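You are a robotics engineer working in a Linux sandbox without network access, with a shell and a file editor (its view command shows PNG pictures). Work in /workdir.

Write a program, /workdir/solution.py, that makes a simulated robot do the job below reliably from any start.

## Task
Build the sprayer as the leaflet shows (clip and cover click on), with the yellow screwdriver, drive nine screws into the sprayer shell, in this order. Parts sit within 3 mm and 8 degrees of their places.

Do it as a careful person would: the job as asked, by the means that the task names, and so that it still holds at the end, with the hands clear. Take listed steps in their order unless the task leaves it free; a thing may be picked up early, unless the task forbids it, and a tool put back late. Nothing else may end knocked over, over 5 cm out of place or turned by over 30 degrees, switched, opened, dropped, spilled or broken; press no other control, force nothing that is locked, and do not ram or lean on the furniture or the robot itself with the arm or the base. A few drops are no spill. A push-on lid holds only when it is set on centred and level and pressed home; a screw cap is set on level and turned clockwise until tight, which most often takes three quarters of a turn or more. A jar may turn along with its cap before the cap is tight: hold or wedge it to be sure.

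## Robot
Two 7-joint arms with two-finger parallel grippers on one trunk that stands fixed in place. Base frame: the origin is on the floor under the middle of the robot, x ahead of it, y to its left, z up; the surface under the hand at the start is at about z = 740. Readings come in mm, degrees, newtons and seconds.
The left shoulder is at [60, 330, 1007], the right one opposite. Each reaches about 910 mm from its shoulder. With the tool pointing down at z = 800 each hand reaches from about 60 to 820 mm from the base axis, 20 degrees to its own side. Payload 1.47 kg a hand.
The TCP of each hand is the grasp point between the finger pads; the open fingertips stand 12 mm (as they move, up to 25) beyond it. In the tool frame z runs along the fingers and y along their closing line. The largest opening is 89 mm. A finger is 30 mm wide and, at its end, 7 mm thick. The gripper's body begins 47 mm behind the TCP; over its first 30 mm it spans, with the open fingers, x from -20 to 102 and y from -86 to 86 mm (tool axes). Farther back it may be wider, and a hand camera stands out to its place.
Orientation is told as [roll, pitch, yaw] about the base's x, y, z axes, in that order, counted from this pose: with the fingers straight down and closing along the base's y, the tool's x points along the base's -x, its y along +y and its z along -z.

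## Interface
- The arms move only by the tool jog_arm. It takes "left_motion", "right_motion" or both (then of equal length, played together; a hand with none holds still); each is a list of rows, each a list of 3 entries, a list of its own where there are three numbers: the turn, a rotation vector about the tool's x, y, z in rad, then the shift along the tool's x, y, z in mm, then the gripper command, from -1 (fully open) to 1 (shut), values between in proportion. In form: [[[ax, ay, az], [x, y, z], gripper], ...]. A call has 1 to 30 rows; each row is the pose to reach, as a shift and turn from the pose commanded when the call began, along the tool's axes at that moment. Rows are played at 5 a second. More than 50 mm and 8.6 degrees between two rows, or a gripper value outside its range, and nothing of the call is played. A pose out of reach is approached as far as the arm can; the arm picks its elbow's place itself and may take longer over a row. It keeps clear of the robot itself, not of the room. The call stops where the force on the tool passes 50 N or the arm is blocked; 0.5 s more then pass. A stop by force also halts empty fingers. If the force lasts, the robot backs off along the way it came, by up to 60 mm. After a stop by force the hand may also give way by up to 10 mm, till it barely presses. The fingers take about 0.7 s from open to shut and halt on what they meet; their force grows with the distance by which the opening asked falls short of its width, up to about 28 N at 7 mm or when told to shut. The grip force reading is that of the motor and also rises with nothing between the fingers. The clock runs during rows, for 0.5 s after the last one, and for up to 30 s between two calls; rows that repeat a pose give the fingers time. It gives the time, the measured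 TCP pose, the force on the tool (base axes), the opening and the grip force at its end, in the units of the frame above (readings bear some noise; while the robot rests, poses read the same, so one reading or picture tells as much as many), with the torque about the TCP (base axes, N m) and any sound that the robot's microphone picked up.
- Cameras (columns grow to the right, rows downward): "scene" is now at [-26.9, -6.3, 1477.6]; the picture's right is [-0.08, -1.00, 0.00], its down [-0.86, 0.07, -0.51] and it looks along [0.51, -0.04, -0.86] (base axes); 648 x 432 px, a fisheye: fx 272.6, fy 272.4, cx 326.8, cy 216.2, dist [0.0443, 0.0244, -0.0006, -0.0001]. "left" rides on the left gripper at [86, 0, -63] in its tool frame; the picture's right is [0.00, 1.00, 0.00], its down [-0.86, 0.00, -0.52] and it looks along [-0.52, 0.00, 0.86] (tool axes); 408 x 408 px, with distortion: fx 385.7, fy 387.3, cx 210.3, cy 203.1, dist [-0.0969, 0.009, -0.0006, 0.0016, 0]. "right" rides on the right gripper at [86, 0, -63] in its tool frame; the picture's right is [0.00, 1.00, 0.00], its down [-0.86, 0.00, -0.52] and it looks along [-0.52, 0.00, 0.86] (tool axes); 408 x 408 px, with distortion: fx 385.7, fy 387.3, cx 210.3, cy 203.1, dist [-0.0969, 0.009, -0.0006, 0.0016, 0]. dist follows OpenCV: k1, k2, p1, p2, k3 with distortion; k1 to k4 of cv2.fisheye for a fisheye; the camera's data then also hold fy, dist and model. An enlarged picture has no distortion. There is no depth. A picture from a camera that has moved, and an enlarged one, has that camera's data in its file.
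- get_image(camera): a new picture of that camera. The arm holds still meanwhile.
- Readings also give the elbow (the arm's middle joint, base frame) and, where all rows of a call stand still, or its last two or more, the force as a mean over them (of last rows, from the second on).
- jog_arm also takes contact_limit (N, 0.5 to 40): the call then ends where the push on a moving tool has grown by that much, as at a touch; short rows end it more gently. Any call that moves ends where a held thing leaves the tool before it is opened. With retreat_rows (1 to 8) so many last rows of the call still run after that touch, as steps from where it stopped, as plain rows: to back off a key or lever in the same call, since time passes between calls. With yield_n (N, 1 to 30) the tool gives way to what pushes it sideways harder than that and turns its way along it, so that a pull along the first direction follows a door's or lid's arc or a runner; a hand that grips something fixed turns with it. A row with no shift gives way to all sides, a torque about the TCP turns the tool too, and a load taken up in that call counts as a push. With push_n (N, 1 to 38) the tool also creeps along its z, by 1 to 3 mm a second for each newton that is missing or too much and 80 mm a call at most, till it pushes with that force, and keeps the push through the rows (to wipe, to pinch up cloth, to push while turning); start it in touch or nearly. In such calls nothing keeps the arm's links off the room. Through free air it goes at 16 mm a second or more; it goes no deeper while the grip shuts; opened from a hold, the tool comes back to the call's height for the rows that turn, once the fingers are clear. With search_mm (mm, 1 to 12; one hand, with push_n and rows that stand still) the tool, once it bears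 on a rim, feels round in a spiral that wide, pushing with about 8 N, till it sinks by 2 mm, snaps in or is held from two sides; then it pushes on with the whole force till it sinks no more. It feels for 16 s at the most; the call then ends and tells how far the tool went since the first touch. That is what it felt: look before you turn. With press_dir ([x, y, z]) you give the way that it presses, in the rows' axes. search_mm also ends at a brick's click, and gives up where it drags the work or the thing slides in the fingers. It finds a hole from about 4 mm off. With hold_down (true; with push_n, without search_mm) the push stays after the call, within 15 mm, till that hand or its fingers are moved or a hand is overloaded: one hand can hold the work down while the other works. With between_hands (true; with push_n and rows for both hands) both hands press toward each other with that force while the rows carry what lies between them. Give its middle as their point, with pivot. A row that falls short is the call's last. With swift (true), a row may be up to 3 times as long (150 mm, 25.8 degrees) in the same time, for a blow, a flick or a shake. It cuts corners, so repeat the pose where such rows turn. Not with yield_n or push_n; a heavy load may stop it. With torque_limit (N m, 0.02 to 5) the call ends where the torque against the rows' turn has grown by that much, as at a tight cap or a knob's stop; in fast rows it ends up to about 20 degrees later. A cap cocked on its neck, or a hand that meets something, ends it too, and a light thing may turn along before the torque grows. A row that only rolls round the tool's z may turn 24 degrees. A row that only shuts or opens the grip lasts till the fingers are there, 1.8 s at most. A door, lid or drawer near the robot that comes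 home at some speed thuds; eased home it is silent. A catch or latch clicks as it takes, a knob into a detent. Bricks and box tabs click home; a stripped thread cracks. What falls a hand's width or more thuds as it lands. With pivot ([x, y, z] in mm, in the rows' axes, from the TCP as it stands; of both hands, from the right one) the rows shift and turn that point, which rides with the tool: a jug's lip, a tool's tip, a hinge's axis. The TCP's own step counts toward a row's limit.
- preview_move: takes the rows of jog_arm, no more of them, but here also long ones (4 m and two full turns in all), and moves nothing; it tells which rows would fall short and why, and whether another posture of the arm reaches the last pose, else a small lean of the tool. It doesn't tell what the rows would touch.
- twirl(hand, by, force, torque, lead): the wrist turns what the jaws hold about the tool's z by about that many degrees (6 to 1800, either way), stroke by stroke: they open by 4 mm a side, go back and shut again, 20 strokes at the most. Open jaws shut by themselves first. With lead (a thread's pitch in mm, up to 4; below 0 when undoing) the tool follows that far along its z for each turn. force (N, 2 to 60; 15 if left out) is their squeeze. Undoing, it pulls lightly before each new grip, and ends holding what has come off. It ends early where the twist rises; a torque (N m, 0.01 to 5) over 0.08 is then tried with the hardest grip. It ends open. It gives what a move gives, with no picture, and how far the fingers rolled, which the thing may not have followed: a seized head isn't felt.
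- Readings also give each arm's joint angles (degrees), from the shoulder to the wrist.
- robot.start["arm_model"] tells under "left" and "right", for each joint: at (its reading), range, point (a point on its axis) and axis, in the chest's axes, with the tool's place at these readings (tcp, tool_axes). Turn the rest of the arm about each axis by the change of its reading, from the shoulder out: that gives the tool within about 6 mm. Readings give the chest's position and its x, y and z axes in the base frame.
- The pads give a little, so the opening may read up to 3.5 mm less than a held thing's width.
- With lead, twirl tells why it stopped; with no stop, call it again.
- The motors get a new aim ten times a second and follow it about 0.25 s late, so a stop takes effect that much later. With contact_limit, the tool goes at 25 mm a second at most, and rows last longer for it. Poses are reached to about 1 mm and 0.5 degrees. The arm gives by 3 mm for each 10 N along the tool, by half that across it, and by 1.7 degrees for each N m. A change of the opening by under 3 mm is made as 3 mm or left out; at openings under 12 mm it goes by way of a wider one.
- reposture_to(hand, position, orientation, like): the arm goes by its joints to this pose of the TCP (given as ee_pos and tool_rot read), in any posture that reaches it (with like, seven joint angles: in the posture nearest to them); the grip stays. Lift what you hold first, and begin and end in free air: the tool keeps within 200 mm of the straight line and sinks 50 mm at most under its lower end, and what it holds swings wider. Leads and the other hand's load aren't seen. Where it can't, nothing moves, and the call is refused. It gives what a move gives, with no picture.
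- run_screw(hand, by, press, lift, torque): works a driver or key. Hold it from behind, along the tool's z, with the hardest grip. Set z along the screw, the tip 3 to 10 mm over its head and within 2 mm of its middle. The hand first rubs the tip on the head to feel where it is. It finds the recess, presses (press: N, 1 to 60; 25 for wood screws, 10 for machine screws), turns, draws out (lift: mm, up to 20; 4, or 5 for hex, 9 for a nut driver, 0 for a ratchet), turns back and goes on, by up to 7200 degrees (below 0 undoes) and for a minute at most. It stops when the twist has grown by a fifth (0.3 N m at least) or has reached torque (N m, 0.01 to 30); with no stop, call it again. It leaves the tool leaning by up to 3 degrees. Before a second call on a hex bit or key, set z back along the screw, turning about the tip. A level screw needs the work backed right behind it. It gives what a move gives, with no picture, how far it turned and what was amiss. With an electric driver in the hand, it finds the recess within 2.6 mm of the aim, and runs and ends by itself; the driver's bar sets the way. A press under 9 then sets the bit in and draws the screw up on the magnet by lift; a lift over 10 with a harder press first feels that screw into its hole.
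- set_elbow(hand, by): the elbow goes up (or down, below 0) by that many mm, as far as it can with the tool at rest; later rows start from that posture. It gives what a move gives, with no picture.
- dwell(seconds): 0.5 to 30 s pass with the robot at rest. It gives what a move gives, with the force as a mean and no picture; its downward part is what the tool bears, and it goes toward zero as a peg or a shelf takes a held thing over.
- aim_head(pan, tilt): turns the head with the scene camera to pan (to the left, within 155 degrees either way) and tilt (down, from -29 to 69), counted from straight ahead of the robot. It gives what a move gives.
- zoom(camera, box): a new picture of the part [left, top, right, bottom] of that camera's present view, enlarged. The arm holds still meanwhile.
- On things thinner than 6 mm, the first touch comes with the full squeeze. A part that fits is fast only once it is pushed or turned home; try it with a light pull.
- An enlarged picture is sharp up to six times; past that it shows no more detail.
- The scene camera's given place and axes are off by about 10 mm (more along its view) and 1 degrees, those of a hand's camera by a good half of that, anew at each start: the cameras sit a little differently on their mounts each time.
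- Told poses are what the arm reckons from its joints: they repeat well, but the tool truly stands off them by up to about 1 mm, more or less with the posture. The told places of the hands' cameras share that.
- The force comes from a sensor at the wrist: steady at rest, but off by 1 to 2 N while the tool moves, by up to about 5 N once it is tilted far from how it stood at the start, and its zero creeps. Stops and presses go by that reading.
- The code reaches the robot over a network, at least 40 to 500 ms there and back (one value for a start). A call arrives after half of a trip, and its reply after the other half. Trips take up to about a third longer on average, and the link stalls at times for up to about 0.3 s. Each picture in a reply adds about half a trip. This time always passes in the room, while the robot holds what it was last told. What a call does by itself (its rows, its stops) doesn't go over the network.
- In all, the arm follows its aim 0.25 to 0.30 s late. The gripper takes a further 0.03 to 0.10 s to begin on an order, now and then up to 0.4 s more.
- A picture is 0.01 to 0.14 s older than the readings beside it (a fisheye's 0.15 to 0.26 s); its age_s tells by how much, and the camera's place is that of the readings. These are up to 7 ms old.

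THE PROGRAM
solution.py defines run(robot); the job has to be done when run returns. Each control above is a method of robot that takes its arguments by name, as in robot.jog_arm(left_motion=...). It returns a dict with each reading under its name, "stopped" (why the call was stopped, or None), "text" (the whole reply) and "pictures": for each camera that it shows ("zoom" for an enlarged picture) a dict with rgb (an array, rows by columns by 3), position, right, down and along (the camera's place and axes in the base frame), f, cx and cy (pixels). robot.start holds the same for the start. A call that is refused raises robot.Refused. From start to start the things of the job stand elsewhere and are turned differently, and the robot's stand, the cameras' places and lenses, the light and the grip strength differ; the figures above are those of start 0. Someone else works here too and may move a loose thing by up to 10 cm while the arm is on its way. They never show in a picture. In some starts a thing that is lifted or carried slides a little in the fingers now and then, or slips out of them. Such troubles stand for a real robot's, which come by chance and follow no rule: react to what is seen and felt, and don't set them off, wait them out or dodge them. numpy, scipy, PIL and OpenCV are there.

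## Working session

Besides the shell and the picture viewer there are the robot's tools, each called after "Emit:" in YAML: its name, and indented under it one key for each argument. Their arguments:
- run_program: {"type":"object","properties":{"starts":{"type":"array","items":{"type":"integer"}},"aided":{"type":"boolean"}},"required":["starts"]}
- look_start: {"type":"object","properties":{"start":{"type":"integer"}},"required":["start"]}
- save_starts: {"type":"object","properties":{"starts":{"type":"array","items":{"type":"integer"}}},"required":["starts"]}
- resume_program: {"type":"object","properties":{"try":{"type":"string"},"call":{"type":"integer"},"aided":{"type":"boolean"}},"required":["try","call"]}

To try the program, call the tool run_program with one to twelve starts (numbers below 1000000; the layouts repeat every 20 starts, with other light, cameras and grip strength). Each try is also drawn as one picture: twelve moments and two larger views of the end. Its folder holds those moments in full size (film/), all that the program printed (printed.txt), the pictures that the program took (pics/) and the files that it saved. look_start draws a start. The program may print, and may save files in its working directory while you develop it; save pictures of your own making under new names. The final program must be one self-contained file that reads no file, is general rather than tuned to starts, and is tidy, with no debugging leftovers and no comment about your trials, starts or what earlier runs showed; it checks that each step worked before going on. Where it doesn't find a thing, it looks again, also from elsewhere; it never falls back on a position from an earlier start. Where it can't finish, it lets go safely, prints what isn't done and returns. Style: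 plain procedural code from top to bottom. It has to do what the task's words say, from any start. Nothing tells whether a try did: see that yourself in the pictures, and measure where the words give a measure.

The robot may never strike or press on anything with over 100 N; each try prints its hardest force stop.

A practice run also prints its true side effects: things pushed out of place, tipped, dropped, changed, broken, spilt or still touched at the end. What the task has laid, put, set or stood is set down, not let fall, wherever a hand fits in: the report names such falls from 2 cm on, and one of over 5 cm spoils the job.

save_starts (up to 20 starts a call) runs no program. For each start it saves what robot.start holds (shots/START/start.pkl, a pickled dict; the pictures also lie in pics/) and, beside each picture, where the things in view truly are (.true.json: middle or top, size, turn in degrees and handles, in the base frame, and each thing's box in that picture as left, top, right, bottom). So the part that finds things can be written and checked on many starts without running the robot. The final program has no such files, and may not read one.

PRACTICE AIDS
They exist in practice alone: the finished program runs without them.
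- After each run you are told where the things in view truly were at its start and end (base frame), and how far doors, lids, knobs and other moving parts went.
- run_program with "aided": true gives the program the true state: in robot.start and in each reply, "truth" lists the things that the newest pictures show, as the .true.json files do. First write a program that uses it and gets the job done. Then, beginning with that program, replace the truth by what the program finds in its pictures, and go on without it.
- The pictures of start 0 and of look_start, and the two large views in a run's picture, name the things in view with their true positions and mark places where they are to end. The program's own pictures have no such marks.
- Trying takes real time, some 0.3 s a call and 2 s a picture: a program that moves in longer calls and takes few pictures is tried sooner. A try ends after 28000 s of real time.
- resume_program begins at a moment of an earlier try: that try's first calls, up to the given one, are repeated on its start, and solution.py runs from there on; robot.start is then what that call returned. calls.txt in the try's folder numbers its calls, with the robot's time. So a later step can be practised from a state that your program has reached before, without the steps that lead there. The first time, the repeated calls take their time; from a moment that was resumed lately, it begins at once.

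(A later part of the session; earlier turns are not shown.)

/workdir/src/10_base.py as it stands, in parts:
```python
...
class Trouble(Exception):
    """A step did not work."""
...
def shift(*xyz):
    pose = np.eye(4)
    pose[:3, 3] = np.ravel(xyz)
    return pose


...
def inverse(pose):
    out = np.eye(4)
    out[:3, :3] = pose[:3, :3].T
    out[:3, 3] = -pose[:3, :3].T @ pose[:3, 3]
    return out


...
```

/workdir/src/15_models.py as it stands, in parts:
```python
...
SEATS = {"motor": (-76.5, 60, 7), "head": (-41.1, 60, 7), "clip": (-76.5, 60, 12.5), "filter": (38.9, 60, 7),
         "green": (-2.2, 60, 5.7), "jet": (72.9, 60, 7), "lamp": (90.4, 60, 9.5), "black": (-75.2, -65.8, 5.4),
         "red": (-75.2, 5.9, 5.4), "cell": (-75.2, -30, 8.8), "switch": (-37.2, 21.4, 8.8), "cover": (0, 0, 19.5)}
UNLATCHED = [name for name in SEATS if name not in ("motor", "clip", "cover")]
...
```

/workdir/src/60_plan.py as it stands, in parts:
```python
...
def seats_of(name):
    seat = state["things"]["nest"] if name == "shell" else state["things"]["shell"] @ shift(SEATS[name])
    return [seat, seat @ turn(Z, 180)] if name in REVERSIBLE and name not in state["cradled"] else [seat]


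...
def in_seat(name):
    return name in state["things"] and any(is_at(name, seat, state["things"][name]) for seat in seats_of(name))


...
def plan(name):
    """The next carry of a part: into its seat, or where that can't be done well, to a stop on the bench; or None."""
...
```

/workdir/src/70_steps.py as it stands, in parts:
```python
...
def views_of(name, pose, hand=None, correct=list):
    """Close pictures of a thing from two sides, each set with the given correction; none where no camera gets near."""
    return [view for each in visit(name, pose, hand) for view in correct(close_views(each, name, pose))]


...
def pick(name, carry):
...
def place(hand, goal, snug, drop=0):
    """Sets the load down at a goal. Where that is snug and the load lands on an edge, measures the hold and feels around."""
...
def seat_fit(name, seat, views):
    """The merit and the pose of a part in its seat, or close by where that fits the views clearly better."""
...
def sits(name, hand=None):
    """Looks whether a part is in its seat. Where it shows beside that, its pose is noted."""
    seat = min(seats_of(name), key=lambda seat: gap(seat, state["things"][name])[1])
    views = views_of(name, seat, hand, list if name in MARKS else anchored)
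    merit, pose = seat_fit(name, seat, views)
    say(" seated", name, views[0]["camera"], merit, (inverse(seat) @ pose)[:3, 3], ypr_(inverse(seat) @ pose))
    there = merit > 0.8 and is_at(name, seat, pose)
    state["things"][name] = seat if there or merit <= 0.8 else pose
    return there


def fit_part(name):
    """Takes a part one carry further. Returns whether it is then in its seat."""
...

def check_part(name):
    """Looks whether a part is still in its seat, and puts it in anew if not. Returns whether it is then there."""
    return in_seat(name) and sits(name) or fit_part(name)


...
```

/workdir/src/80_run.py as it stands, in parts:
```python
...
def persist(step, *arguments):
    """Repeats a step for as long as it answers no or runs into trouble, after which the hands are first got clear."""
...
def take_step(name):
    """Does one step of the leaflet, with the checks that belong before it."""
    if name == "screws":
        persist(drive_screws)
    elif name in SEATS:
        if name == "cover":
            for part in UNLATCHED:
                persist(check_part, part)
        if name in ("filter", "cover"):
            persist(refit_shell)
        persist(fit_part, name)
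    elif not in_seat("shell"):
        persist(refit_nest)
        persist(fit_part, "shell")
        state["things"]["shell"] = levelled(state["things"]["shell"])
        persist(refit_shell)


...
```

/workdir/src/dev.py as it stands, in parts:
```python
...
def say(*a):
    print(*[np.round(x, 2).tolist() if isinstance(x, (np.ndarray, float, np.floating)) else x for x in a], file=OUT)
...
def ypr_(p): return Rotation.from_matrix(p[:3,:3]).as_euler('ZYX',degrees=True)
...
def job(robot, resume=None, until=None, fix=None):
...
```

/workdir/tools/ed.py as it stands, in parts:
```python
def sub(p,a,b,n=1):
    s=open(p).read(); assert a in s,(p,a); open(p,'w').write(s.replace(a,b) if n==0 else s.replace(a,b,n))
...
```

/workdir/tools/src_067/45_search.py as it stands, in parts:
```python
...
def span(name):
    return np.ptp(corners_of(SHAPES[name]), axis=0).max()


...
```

```bash
cd /workdir && cp tools/final_073.py solution.py && cp -r src tools/src_073 && sed -n 138,240p src/60_plan.py; sed -n 384,418p src/70_steps.py; cat /tmp/main.py; cat tools/build.sh
```

```text
        spots.append(cells[np.unravel_index(merit.argmax(), merit.shape)])
        merit[np.linalg.norm(cells - spots[-1], axis=-1) < 120] = -np.inf
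    return spots


def seats_of(name):
    seat = state["things"]["nest"] if name == "shell" else state["things"]["shell"] @ shift(SEATS[name])
    return [seat, seat @ turn(Z, 180)] if name in REVERSIBLE and name not in state["cradled"] else [seat]


def is_at(name, seat, pose):
    distance, angle = gap(seat, pose)
    return distance < 2.5 and angle < min(7, 380 / span(name))


def in_seat(name):
    return name in state["things"] and any(is_at(name, seat, state["things"][name]) for seat in seats_of(name))


def holds_into(name, start, goals, memory):
    return [option for goal in goals for option in holds_for(name, [(start, False), (goal, True)], memory)]


def in_cradle(name, lie):
    """The poses of a circuit board that stands in its cradle in a given way; none for other things."""
    board = state["things"].get("board")
    return [resting(name, board @ turn(Z, yaw) @ lie, apply(board, CRADLES[name]), TABLE + 8)
            for yaw in (0, 180) if name in SLABS and board is not None]


def stops_for(name):
    """Yields groups of poses, alike but for their yaw, in which a thing can be left to be grasped anew."""
    yield from filter(None, (in_cradle(name, turn(GRIPS[name][0][0], angle)) for angle in (0, 90, -90)))
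    for spot in free_spots(name, 4):
        for lie in LIES[name][name in SLABS:]:
            yield [resting(name, turn(Z, yaw) @ lie, spot, TABLE) for yaw in range(0, 360, 30)]


def relay(name, start, memory):
    """The best carry to a stop from which a thing gets into its seat or upright into its cradle, or at least lies better."""
    best = None
    for count, stops in enumerate(stops_for(name)):
        if count >= len(LIES[name]) and best is not None and best["cost"] < 14:
            break
        there = holds_into(name, start, stops[:1], memory)
        onward = there and holds_into(name, stops[0], seats_of(name) + in_cradle(name, UPRIGHT), memory)
        for stop in stops:
            first = cheapest(name, there, start, stop) if max(gap(start, stop)) > 25 else None
            if first is not None:
                second = cheapest(name, onward, stop)
                cost = first["cost"] + (second["cost"] if second else 20 - 3 * stop[2, 2] + 9 * (stop[2, :3] @ start[2, :3] > 0.9))
                if best is None or cost < best["cost"]:
                    best = dict(first, cost=cost)
    return best


def plan(name):
    """The next carry of a part: into its seat, or where that can't be done well, to a stop on the bench; or None."""
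    start, memory = state["things"][name], {}
    direct = cheapest(name, holds_into(name, start, seats_of(name), memory), start)
    if direct is None or direct["cost"] > 6 and name not in state["cradled"]:
        detour = relay(name, start, memory)
        if detour is not None and (direct is None or detour["cost"] < direct["cost"] + 2):
            return dict(detour, final=False)
    if direct is None: say("TROUBLE no plan for", name)
    return direct and dict(direct, final=True)


def over_well(well, yaw, above):
    """The pose of the driver upright with its nose so far above the mouth of a well."""
    return shift(apply(state["things"]["cover"], WELLS[well]) + [0, 0, NOSE + above]) @ turn(Z, yaw) @ turn(Y, 90)


def driver_hold(along, lean, depth):
    """A hold on the driver's side near its waist, leaning towards the nose, with the hand's camera towards the rear end."""
    return shift(HANDLES["driver"][1] + along * X) @ turn(Y, 180 - lean) @ shift(0, 0, depth - tip_reach(34))


def upright_cost(hand, hold):
    """The cost for an arm of getting the driver upright into all wells, and the best yaw for that."""
    yaws = range(0, 360, 10)
    poses = np.array([over_well(well, yaw, above) @ hold for yaw in yaws for well, above in ((0, -8), (3, -8), (7, -8), (8, -8), (4, 30))])
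    ease = postures(hand, poses)[1]
    costs = np.where((ease > 0.1) & (headroom(poses, body_points(34), ["driver"]) > 5), 3 * (1 - ease) ** 2, np.inf)
    costs = costs.reshape(len(yaws), -1).max(1)
    return costs.min(), yaws[costs.argmin()]


def driver_grasps(start, goal, upright):
    """The best side grasps on the driver about its centre of weight. It is round, so the hand may roll about it.

    Where it is only to be carried, the grasp may be farther out, and with the hand's camera towards the nose.
    """
    reach, least_lean, yaws = (12, -10, [0]) if upright else (42, -25, [0, 180])
    grid = np.meshgrid(np.arange(-reach, reach + 1, 6.0), range(least_lean, 26, 5), [6, 9, 13], np.arange(-21, 22, 3.5), yaws)
    grid = np.reshape(grid, (5, -1)).T
    holds, rolls = np.array([driver_hold(*row[:3]) @ turn(Z, row[4]) for row in grid]), np.array([turn(X, roll) for roll in grid[:, 3]])
    costs = np.abs(grid - [0, 20 * upright, 13, 0, 0]) @ [0.12, 0.01, 0.08, 0.03, 0]
    for pose in (start, goal):
        chart = widened(heights(pose[:3, 3], 130, 0.5, ["driver"]), 1.5)
        costs[clearance(chart, pose @ rolls @ holds @ shift(0, 0, tip_reach(34)), finger_points(34, 41)) < 1] = np.inf
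        free = np.isfinite(costs)
        costs[free] += room_costs("driver", (pose @ rolls @ holds)[free]) if free.any() else 0
def pick(name, carry):
    hand, hold, pose = carry["hand"], carry["hold"], state["things"][name]
    park(other(hand))
    set_opening(hand, opened(carry["width"], 3.5))
    travel(hand, raised(pose @ hold, 90 if name in MARKS else 40))
    merit, seen = settle(name, pose, close_views(hand, name, pose), (0.01, 0.01, 1, 2, 2, 0.01))
    seen = shift(seen[:3, 3] - pose[:3, 3]) @ pose
    say("  hover", merit, seen[:3, 3] - pose[:3, 3], gap(seen, pose)[1])
    if merit < 0.35 or gap(seen, pose)[0] > 2.5:
        raise Trouble(f"the {name} has moved")
    home_in(hand, raised(seen @ hold, 20))
    extra = 4 * by_edges(name, carry["width"])
    high = lower(hand, raised(seen @ hold, -extra), 5) - extra
    if high > 1.7:
        state["blocked"].append(seen @ hold)
    if high > (1.7 if name in state["cradled"] else 4):
        raise Trouble(f"the fingers met something beside the {name}")
    if extra and high > 0.5 - extra:
        lower(hand, raised(state[hand]["aim"], -3.5), 20)
    width = set_opening(hand, 0)
    say("  width", width, carry["width"], reading(hand, "grip_force"), reading(hand, "wrist_force"))
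    if not carry["width"] - min(2.5, 0.6 * carry["width"]) < width < carry["width"] + 1.5:
        state["blocked"].append(seen @ hold)
        raise Trouble(f"the fingers missed the {name}")
    out = drawn_out(name, seen)
    state[hand]["load"] = {"name": name, "hold": held_as(hand, seen, hold), "width": carry["width"], "from": out @ seen,
                           "sag": carry.get("sag", 0)}
    state[hand]["load"]["sure"] = name not in HANDLES and glance(hand) < 1.8 and high < 1.7
    del state["things"][name]
    state["cradled"].discard(name)
    state["heard"] = ""
    lift(hand, 25)
    if out[0, 3] and move(hand, out @ state[hand]["aim"], contact_limit=8):
        raise Trouble(f"the {name} does not come out from under the sign")

def run(robot):
    job(robot)
#!/bin/bash
cd /workdir; cat src/[0-9]*.py src/dev.py ${1:-/tmp/main.py} > solution.py; python3 -m py_compile solution.py && echo built
```

```bash
cd /workdir && python - <<'E'
exec(open('/workdir/tools/ed.py').read())
sub('src/15_models.py','"cell": (-75.2, -30, 8.8)','"cell": (-75.2, -30.6, 8.8)')
sub('src/60_plan.py','angle < min(7, 380 / span(name))','angle < min(7.5, 380 / span(name))')
sub('src/60_plan.py','''def is_at(name, seat, pose):''','''def nearest_seat(name):
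    return min(seats_of(name), key=lambda seat: gap(seat, state["things"][name])[1])


def is_at(name, seat, pose):''')
sub('src/70_steps.py','''    seat = min(seats_of(name), key=lambda seat: gap(seat, state["things"][name])[1])
    views = views_of(name, seat, hand''','''    seat = nearest_seat(name)
    views = views_of(name, seat, hand''')
sub('src/70_steps.py','''def check_part(name):''','''def ease_cell():
    """Where the cell's button makes the red contact lean, sets the cell down further from it. Returns whether the cell then sits."""
    if not in_seat("cell"):
        return fit_part("cell")
    seat = nearest_seat("red")
    merit, pose = seat_fit("red", seat, views_of("red", seat, None, anchored))
    say(" ease", merit, (inverse(seat) @ pose)[:3, 3], ypr_(inverse(seat) @ pose))
    carry = merit > 0.8 and gap(seat, pose)[1] > 5.5 and plan("cell")
    if not carry or not carry["final"]:
        return True
    pick("cell", carry)
    place(carry["hand"], carry["goal"] @ shift(0, -0.3, 0), True, carry["drop"])
    return sits("cell", carry["hand"])


def check_part(name):''')
sub('src/80_run.py','''        persist(fit_part, name)
    elif''','''        persist(fit_part, name)
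        if name == "cell":
            persist(ease_cell)
    elif''')
E
cat > /tmp/main_e.py <<'E'

_step, _ease = take_step, ease_cell
def take_step(name):
    if name in ("motor", "head", "clip", "filter", "green", "jet", "lamp"): return
    if name == "cell": SEATS["cell"] = (-75.2, -28.9, 8.8)
    _step(name)
    if name == "cell":
        for n in ("red", "black", "cell"): sits(n)
        raise Trouble("experiment over")
def ease_cell():
    SEATS["cell"] = (-75.2, -30.6, 8.8)
    return _ease()
def run(robot):
    job(robot)
E
tools/build.sh /tmp/main_e.py
```

```text
built
```

Emit:
run_program:
  starts: [542,524,533,535,528]
  aided: true

```text
start 542: the program ran to its end; ended at 305 s after 209 calls; force stops 0; side effects: none; picture: runs/077_start542/film.png
truly, at the start (base frame, mm): pump motor middle [619.0, 350.0, 760.0], turned -111.0 degrees; pump head middle [478.0, 285.0, 759.0], turned -44.0 degrees; green circuit board middle [579.0, 220.0, 763.0], turned -106.0 degrees; line filter middle [555.0, 369.0, 758.0], turned -111.0 degrees; brass jet middle [535.0, 301.0, 755.0], turned 74.0 degrees; blue lamp board middle [516.0, 234.0, 761.0], turned -106.0 degrees; red contact middle [496.0, 338.0, 762.0], turned -106.0 degrees; black contact middle [448.0, 352.0, 762.0], turned -106.0 degrees; sprayer cell middle [487.0, 399.0, 757.0], turned -106.0 degrees; orange motor clip middle [686.0, 46.0, 746.0], turned -121.0 degrees; sprayer cover middle [462.0, -274.0, 753.0], turned -131.0 degrees; yellow screwdriver middle [727.0, -186.0, 757.0], turned 41.0 degrees; sprayer shell middle [503.0, 0.0, 771.0], turned -90.0 degrees; grey parts board middle [526.0, 307.0, 749.0], turned -106.0 degrees
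truly, at the end (base frame, mm): pump motor middle [619.0, 350.0, 760.0], turned -154.0 degrees; pump head middle [478.0, 285.0, 759.0], turned -44.0 degrees; green circuit board middle [579.0, 220.0, 763.0], turned -106.0 degrees; line filter middle [555.0, 369.0, 758.0], turned -154.0 degrees; brass jet middle [535.0, 301.0, 755.0], turned 75.0 degrees; blue lamp board middle [516.0, 234.0, 761.0], turned -106.0 degrees; red contact middle [510.0, 75.0, 777.0], turned -90.0 degrees; black contact middle [438.0, 75.0, 777.0], turned -90.0 degrees; sprayer cell middle [474.0, 75.0, 780.0], turned -90.0 degrees; orange motor clip middle [686.0, 46.0, 746.0], turned -121.0 degrees; sprayer cover middle [462.0, -274.0, 753.0], turned -131.0 degrees; yellow screwdriver middle [727.0, -186.0, 757.0], turned 41.0 degrees; sprayer shell middle [504.0, 0.0, 771.0], turned -90.0 degrees; grey parts board middle [526.0, 307.0, 749.0], turned -106.0 degrees
Stopped: experiment over. Not done: cell, switch, cover, screws.

start 524: the program ran to its end; ended at 324 s after 238 calls; force stops 0; side effects: none; picture: runs/077_start524/film.png
truly, at the start (base frame, mm): pump motor middle [595.0, 175.0, 760.0], turned -102.0 degrees; pump head middle [402.0, 109.0, 759.0], turned 88.0 degrees; green circuit board middle [559.0, 43.0, 763.0], turned -105.0 degrees; line filter middle [530.0, 191.0, 758.0], turned -102.0 degrees; brass jet middle [512.0, 123.0, 755.0], turned 75.0 degrees; blue lamp board middle [495.0, 56.0, 761.0], turned -105.0 degrees; red contact middle [472.0, 159.0, 762.0], turned -105.0 degrees; black contact middle [424.0, 172.0, 762.0], turned -105.0 degrees; sprayer cell middle [461.0, 220.0, 757.0], turned -105.0 degrees; orange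 motor clip middle [360.0, -56.0, 746.0], turned -6.0 degrees; sprayer cover middle [461.0, -555.0, 753.0], turned -119.0 degrees; yellow screwdriver middle [369.0, -208.0, 763.0], turned -99.0 degrees; sprayer shell middle [503.0, -200.0, 771.0], turned -90.0 degrees; grey parts board middle [503.0, 128.0, 749.0], turned -105.0 degrees; leaflet middle [814.0, -64.0, 873.0], turned -77.0 degrees
truly, at the end (base frame, mm): pump motor middle [595.0, 175.0, 760.0], turned -145.0 degrees; pump head middle [402.0, 109.0, 759.0], turned 88.0 degrees; green circuit board middle [559.0, 43.0, 763.0], turned -105.0 degrees; line filter middle [530.0, 191.0, 758.0], turned -145.0 degrees; brass jet middle [512.0, 123.0, 755.0], turned 77.0 degrees; blue lamp board middle [495.0, 56.0, 761.0], turned -105.0 degrees; red contact middle [510.0, -124.0, 777.0], turned -90.0 degrees; black contact middle [438.0, -124.0, 777.0], turned -90.0 degrees; sprayer cell middle [473.0, -124.0, 780.0], turned -90.0 degrees; teal micro switch middle [316.0, -151.0, 750.0], turned 54.0 degrees; orange motor clip middle [360.0, -56.0, 746.0], turned -6.0 degrees; sprayer cover middle [461.0, -555.0, 753.0], turned -119.0 degrees; yellow screwdriver middle [369.0, -208.0, 763.0], turned -99.0 degrees; sprayer shell middle [504.0, -199.0, 771.0], turned -90.0 degrees
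Stopped: experiment over. Not done: cell, switch, cover, screws.

start 533: the program ran to its end; ended at 298 s after 190 calls; force stops 0; side effects: none; picture: runs/077_start533/film.png
truly, at the start (base frame, mm): pump motor middle [483.0, 180.0, 760.0], turned -101.0 degrees; pump head middle [566.0, 97.0, 753.0], turned 60.0 degrees; green circuit board middle [481.0, 44.0, 763.0], turned -90.0 degrees; line filter middle [416.0, 181.0, 758.0], turned -101.0 degrees; brass jet middle [416.0, 110.0, 755.0], turned 90.0 degrees; blue lamp board middle [416.0, 41.0, 761.0], turned -90.0 degrees; red contact middle [368.0, 135.0, 762.0], turned -90.0 degrees; black contact middle [318.0, 135.0, 762.0], turned -90.0 degrees; sprayer cell middle [342.0, 191.0, 757.0], turned -90.0 degrees; teal micro switch middle [256.0, 161.0, 750.0], turned 89.0 degrees; orange motor clip middle [435.0, 322.0, 746.0], turned 27.0 degrees; sprayer cover middle [471.0, -460.0, 753.0], turned 170.0 degrees; yellow screwdriver middle [614.0, 2.0, 757.0], turned -170.0 degrees; sprayer shell middle [453.0, -150.0, 771.0], turned -90.0 degrees; grey parts board middle [406.0, 113.0, 749.0], turned -90.0 degrees; leaflet middle [785.0, -42.0, 873.0], turned -91.0 degrees
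truly, at the end (base frame, mm): pump motor middle [483.0, 180.0, 760.0], turned -137.0 degrees; pump head middle [566.0, 97.0, 753.0], turned 60.0 degrees; green circuit board middle [481.0, 44.0, 763.0], turned -90.0 degrees; line filter middle [416.0, 181.0, 758.0], turned -137.0 degrees; brass jet middle [416.0, 110.0, 755.0], turned 92.0 degrees; blue lamp board middle [416.0, 41.0, 761.0], turned -90.0 degrees; red contact middle [460.0, -74.0, 777.0], turned -90.0 degrees; black contact middle [388.0, -74.0, 777.0], turned -90.0 degrees; sprayer cell middle [425.0, -74.0, 780.0], turned -90.0 degrees; orange motor clip middle [435.0, 322.0, 746.0], turned 27.0 degrees; sprayer cover middle [471.0, -460.0, 753.0], turned 170.0 degrees; yellow screwdriver middle [614.0, 2.0, 757.0], turned -170.0 degrees; sprayer shell middle [454.0, -150.0, 771.0], turned -90.0 degrees
Stopped: experiment over. Not done: cell, switch, cover, screws.

start 535: the program ran to its end; ended at 245 s after 220 calls; force stops 0; side effects: none; picture: runs/077_start535/film.png
truly, at the start (base frame, mm): pump motor middle [453.0, 230.0, 760.0], turned -84.0 degrees; pump head middle [586.0, 72.0, 753.0], turned 42.0 degrees; green circuit board middle [491.0, 100.0, 763.0], turned -73.0 degrees; line filter middle [389.0, 211.0, 758.0], turned -84.0 degrees; brass jet middle [410.0, 143.0, 755.0], turned 107.0 degrees; blue lamp board middle [430.0, 77.0, 761.0], turned -73.0 degrees; red contact middle [356.0, 153.0, 762.0], turned -73.0 degrees; black contact middle [308.0, 138.0, 762.0], turned -73.0 degrees; sprayer cell middle [315.0, 199.0, 757.0], turned -73.0 degrees; orange motor clip middle [621.0, 129.0, 746.0], turned 57.0 degrees; sprayer cover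 middle [477.0, -475.0, 753.0], turned -149.0 degrees; yellow screwdriver middle [621.0, -124.0, 757.0], turned 7.0 degrees; sprayer shell middle [453.0, -150.0, 771.0], turned -90.0 degrees; grey parts board middle [399.0, 143.0, 749.0], turned -73.0 degrees; leaflet middle [769.0, 2.0, 873.0], turned -92.0 degrees
truly, at the end (base frame, mm): pump motor middle [453.0, 230.0, 760.0], turned -121.0 degrees; pump head middle [586.0, 72.0, 753.0], turned 42.0 degrees; green circuit board middle [491.0, 100.0, 763.0], turned -73.0 degrees; line filter middle [389.0, 211.0, 758.0], turned -121.0 degrees; brass jet middle [410.0, 143.0, 755.0], turned 109.0 degrees; blue lamp board middle [430.0, 77.0, 761.0], turned -73.0 degrees; red contact middle [459.0, -75.0, 777.0], turned -90.0 degrees; black contact middle [387.0, -75.0, 777.0], turned -90.0 degrees; sprayer cell middle [422.0, -75.0, 780.0], turned -90.0 degrees; orange motor clip middle [621.0, 129.0, 746.0], turned 57.0 degrees; sprayer cover middle [477.0, -475.0, 753.0], turned -149.0 degrees; yellow screwdriver middle [621.0, -124.0, 757.0], turned 7.0 degrees; sprayer shell middle [454.0, -150.0, 771.0], turned -90.0 degrees
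Stopped: experiment over. Not done: cell, switch, cover, screws.

start 528: the program ran to its end; ended at 275 s after 203 calls; force stops 0; side effects: none; picture: runs/077_start528/film.png
truly, at the start (base frame, mm): pump motor middle [660.0, 238.0, 760.0], turned -89.0 degrees; pump head middle [487.0, -29.0, 753.0], turned 141.0 degrees; green circuit board middle [687.0, 105.0, 763.0], turned -78.0 degrees; line filter middle [595.0, 224.0, 758.0], turned -89.0 degrees; brass jet middle [610.0, 154.0, 755.0], turned 103.0 degrees; blue lamp board middle [625.0, 87.0, 761.0], turned -78.0 degrees; red contact middle [558.0, 169.0, 762.0], turned -78.0 degrees; black contact middle [509.0, 158.0, 762.0], turned -78.0 degrees; sprayer cell middle [520.0, 218.0, 757.0], turned -78.0 degrees; teal micro switch middle [523.0, -125.0, 750.0], turned 107.0 degrees; orange motor clip middle [743.0, 67.0, 749.0], turned -37.0 degrees; sprayer cover middle [607.0, -462.0, 753.0], turned 21.0 degrees; yellow screwdriver middle [495.0, -233.0, 757.0], turned 31.0 degrees; sprayer shell middle [653.0, -150.0, 771.0], turned -90.0 degrees; grey parts board middle [599.0, 155.0, 749.0], turned -78.0 degrees
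truly, at the end (base frame, mm): pump motor middle [660.0, 238.0, 760.0], turned -127.0 degrees; pump head middle [487.0, -29.0, 753.0], turned 141.0 degrees; green circuit board middle [687.0, 105.0, 763.0], turned -78.0 degrees; line filter middle [595.0, 224.0, 758.0], turned -127.0 degrees; brass jet middle [610.0, 154.0, 755.0], turned 104.0 degrees; blue lamp board middle [625.0, 87.0, 761.0], turned -78.0 degrees; red contact middle [660.0, -74.0, 777.0], turned -90.0 degrees; black contact middle [588.0, -75.0, 777.0], turned -90.0 degrees; sprayer cell middle [625.0, -75.0, 780.0], turned -90.0 degrees; teal micro switch middle [523.0, -125.0, 750.0], turned 107.0 degrees; orange motor clip middle [743.0, 67.0, 749.0], turned -37.0 degrees; sprayer cover middle [607.0, -462.0, 753.0], turned 21.0 degrees; yellow screwdriver middle [495.0, -233.0, 757.0], turned 31.0 degrees; sprayer shell middle [654.0, -150.0, 771.0], turned -90.0 degrees
Stopped: experiment over. Not done: cell, switch, cover, screws.
```

```bash
cd /workdir; for d in runs/077_*; do echo "== $d"; sed -n '/CHECKPOINT cell/,$p' $d/out.txt | grep -E "seated|ease|placed|TROUBLE|FAILED|width|hover" | cut -c1-160; done
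```

```text
== runs/077_start524
  hover 1.92 [-0.63, -0.08, 0.0] 0.0
  width 18.0 18 27.5 [0.0, 0.0, 0.3]
   placed cell 0 -0.11 [-0.0, -0.33, -0.11]
   release cell sprung -0.11 rose 0.0 [-0.8, -0.1, 1.0] 805.85
 seated cell right 1.88 [0.17, -0.29, -0.21] [0.73, 0.0, -0.11]
 ease 1.69 [0.06, 1.09, 0.18] [-0.08, 0.45, -6.08]
  hover 1.94 [0.17, 0.12, 0.0] 0.0
  width 18.0 18 27.9 [0.6, 0.1, 0.4]
   placed cell 0 -0.0 [0.77, -0.24, 0.0]
   release cell sprung 0.0 rose 0.0 [0.2, -0.8, 0.5] 803.64
 seated cell left 1.82 [0.4, -0.2, 0.0] [-0.28, 0.0, 0.12]
 seated red right 1.83 [0.07, 0.67, 0.23] [1.12, 0.0, -4.9]
 seated black right 1.85 [0.12, 0.64, 0.02] [-0.07, 0.17, -0.2]
 seated cell right 1.95 [0.26, 0.12, -0.19] [-0.29, 0.0, -0.39]
FAILED experiment over
== runs/077_start528
  hover 1.92 [-0.52, 0.0, -0.0] 0.0
  width 18.0 18 27.8 [-0.1, 0.1, -0.2]
   placed cell 0 0.06 [-0.22, 0.06, 0.06]
   release cell sprung 3.06 rose 0.2 [0.0, 0.1, 0.7] 803.89
 seated cell left 1.89 [0.01, -0.36, -0.03] [-0.2, 0.0, -0.44]
 ease 1.72 [-0.28, 1.56, 0.24] [0.54, 0.58, -4.81]
 seated red right 1.87 [-0.08, 1.04, 0.16] [0.7, 0.27, -5.97]
 seated black right 1.73 [0.48, 0.35, 0.0] [-0.89, 0.17, 0.5]
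 seated cell right 1.92 [0.02, 1.5, 0.0] [-0.18, 0.0, -0.9]
FAILED experiment over
== runs/077_start533
  hover 1.85 [-0.2, -0.16, -0.0] 0.0
  width 17.9 18 28.6 [-0.7, 0.1, 0.3]
   placed cell 0 -0.49 [0.31, 0.26, -0.49]
   release cell sprung 0.01 rose 0.0 [-0.7, 0.0, 0.9] 803.23
 seated cell right 1.82 [-0.17, -0.28, -0.37] [-0.25, 0.0, 0.07]
 ease 1.83 [-0.36, 0.9, 0.35] [0.29, 0.04, -5.11]
 seated red right 1.83 [-0.28, 0.92, 0.42] [0.38, 0.03, -5.03]
 seated black right 1.73 [-0.09, 0.56, -0.11] [-0.21, 0.03, -0.24]
 seated cell right 1.91 [-0.27, 1.32, -0.0] [-0.55, 0.0, -0.64]
FAILED experiment over
== runs/077_start535
  hover 1.9 [-0.05, -0.41, -0.0] 0.0
  width 18.0 18 28.2 [-0.4, 0.7, 0.5]
   placed cell 0 -0.2 [0.37, 0.19, -0.2]
   release cell sprung 0.05 rose 0.0 [-0.5, 0.6, 0.5] 803.58
 seated cell right 1.86 [-0.06, -0.25, 0.0] [-0.14, 0.0, -0.07]
 ease 1.76 [0.56, 1.53, 0.24] [0.04, -0.19, -6.18]
  hover 1.96 [0.78, 0.63, 0.0] 0.0
  width 18.0 18 27.7 [0.0, 0.4, 0.8]
   placed cell 0 0.0 [0.58, 0.32, 0.0]
   release cell sprung -0.09 rose 0.0 [-0.1, 0.8, 0.6] 804.49
 seated cell left 1.75 [0.37, -1.0, -0.29] [-0.01, 0.0, -0.37]
 seated red left 1.74 [0.58, -0.84, 0.11] [0.21, 0.27, -0.13]
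 seated black right 1.75 [0.11, -0.7, 0.0] [-0.76, 0.4, 5.65]
 seated cell right 1.86 [0.19, -0.63, -0.26] [-0.11, 0.0, 0.2]
FAILED experiment over
== runs/077_start542
  hover 1.9 [-0.02, -0.56, -0.0] 0.0
  width 18.0 18 27.3 [-0.1, 0.4, -0.6]
   placed cell 0 18.35 [2.0, -0.64, 18.35]
   placed cell 1 -0.9 [-0.61, -0.18, -0.9]
   release cell sprung 0.1 rose 0.0 [-0.1, 0.5, 0.6] 802.82
 seated cell left 1.9 [-0.01, -0.4, -0.04] [-0.11, 0.0, -0.12]
 ease 1.72 [0.58, 1.32, 0.08] [0.08, -0.6, -5.28]
 seated red left 1.67 [0.63, 1.38, 0.21] [0.01, -0.51, -5.39]
 seated black left 1.55 [-0.08, 0.61, -0.14] [0.03, 0.02, -0.28]
 seated cell left 1.9 [-0.05, 1.27, 0.0] [-0.13, -0.0, -0.01]
FAILED experiment over
```

```bash
cd /workdir && python - <<'E'
exec(open('/workdir/tools/ed.py').read())
sub('src/15_models.py','"cell": (-75.2, -30.6, 8.8)','"cell": (-75.2, -30.4, 8.8)')
sub('src/70_steps.py','carry["goal"] @ shift(0, -0.3, 0), True','carry["goal"], True')
sub('src/70_steps.py',"sets the cell down further from it. Returns","sets the cell down anew. Returns")
E
python tools/final.py && cp solution.py tools/final_078.py && diff tools/final_073.py solution.py
```

```text
unused globals: []
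long lines: [] lines: 2444
572c572
<          "red": (-75.2, 5.9, 5.4), "cell": (-75.2, -30, 8.8), "switch": (-37.2, 21.4, 8.8), "cover": (0, 0, 19.5)}
---
>          "red": (-75.2, 5.9, 5.4), "cell": (-75.2, -30.4, 8.8), "switch": (-37.2, 21.4, 8.8), "cover": (0, 0, 19.5)}
1591a1592,1595
> def nearest_seat(name):
>     return min(seats_of(name), key=lambda seat: gap(seat, state["things"][name])[1])
> 
> 
1594c1598
<     return distance < 2.5 and angle < min(7, 380 / span(name))
---
>     return distance < 2.5 and angle < min(7.5, 380 / span(name))
2260c2264
<     seat = min(seats_of(name), key=lambda seat: gap(seat, state["things"][name])[1])
---
>     seat = nearest_seat(name)
2283a2288,2301
> def ease_cell():
>     """Where the cell's button makes the red contact lean, sets the cell down anew. Returns whether the cell then sits."""
>     if not in_seat("cell"):
>         return fit_part("cell")
>     seat = nearest_seat("red")
>     merit, pose = seat_fit("red", seat, views_of("red", seat, None, anchored))
>     carry = merit > 0.8 and gap(seat, pose)[1] > 5.5 and plan("cell")
>     if not carry or not carry["final"]:
>         return True
>     pick("cell", carry)
>     place(carry["hand"], carry["goal"], True, carry["drop"])
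>     return sits("cell", carry["hand"])
> 
> 
2401a2420,2421
>         if name == "cell":
>             persist(ease_cell)
```

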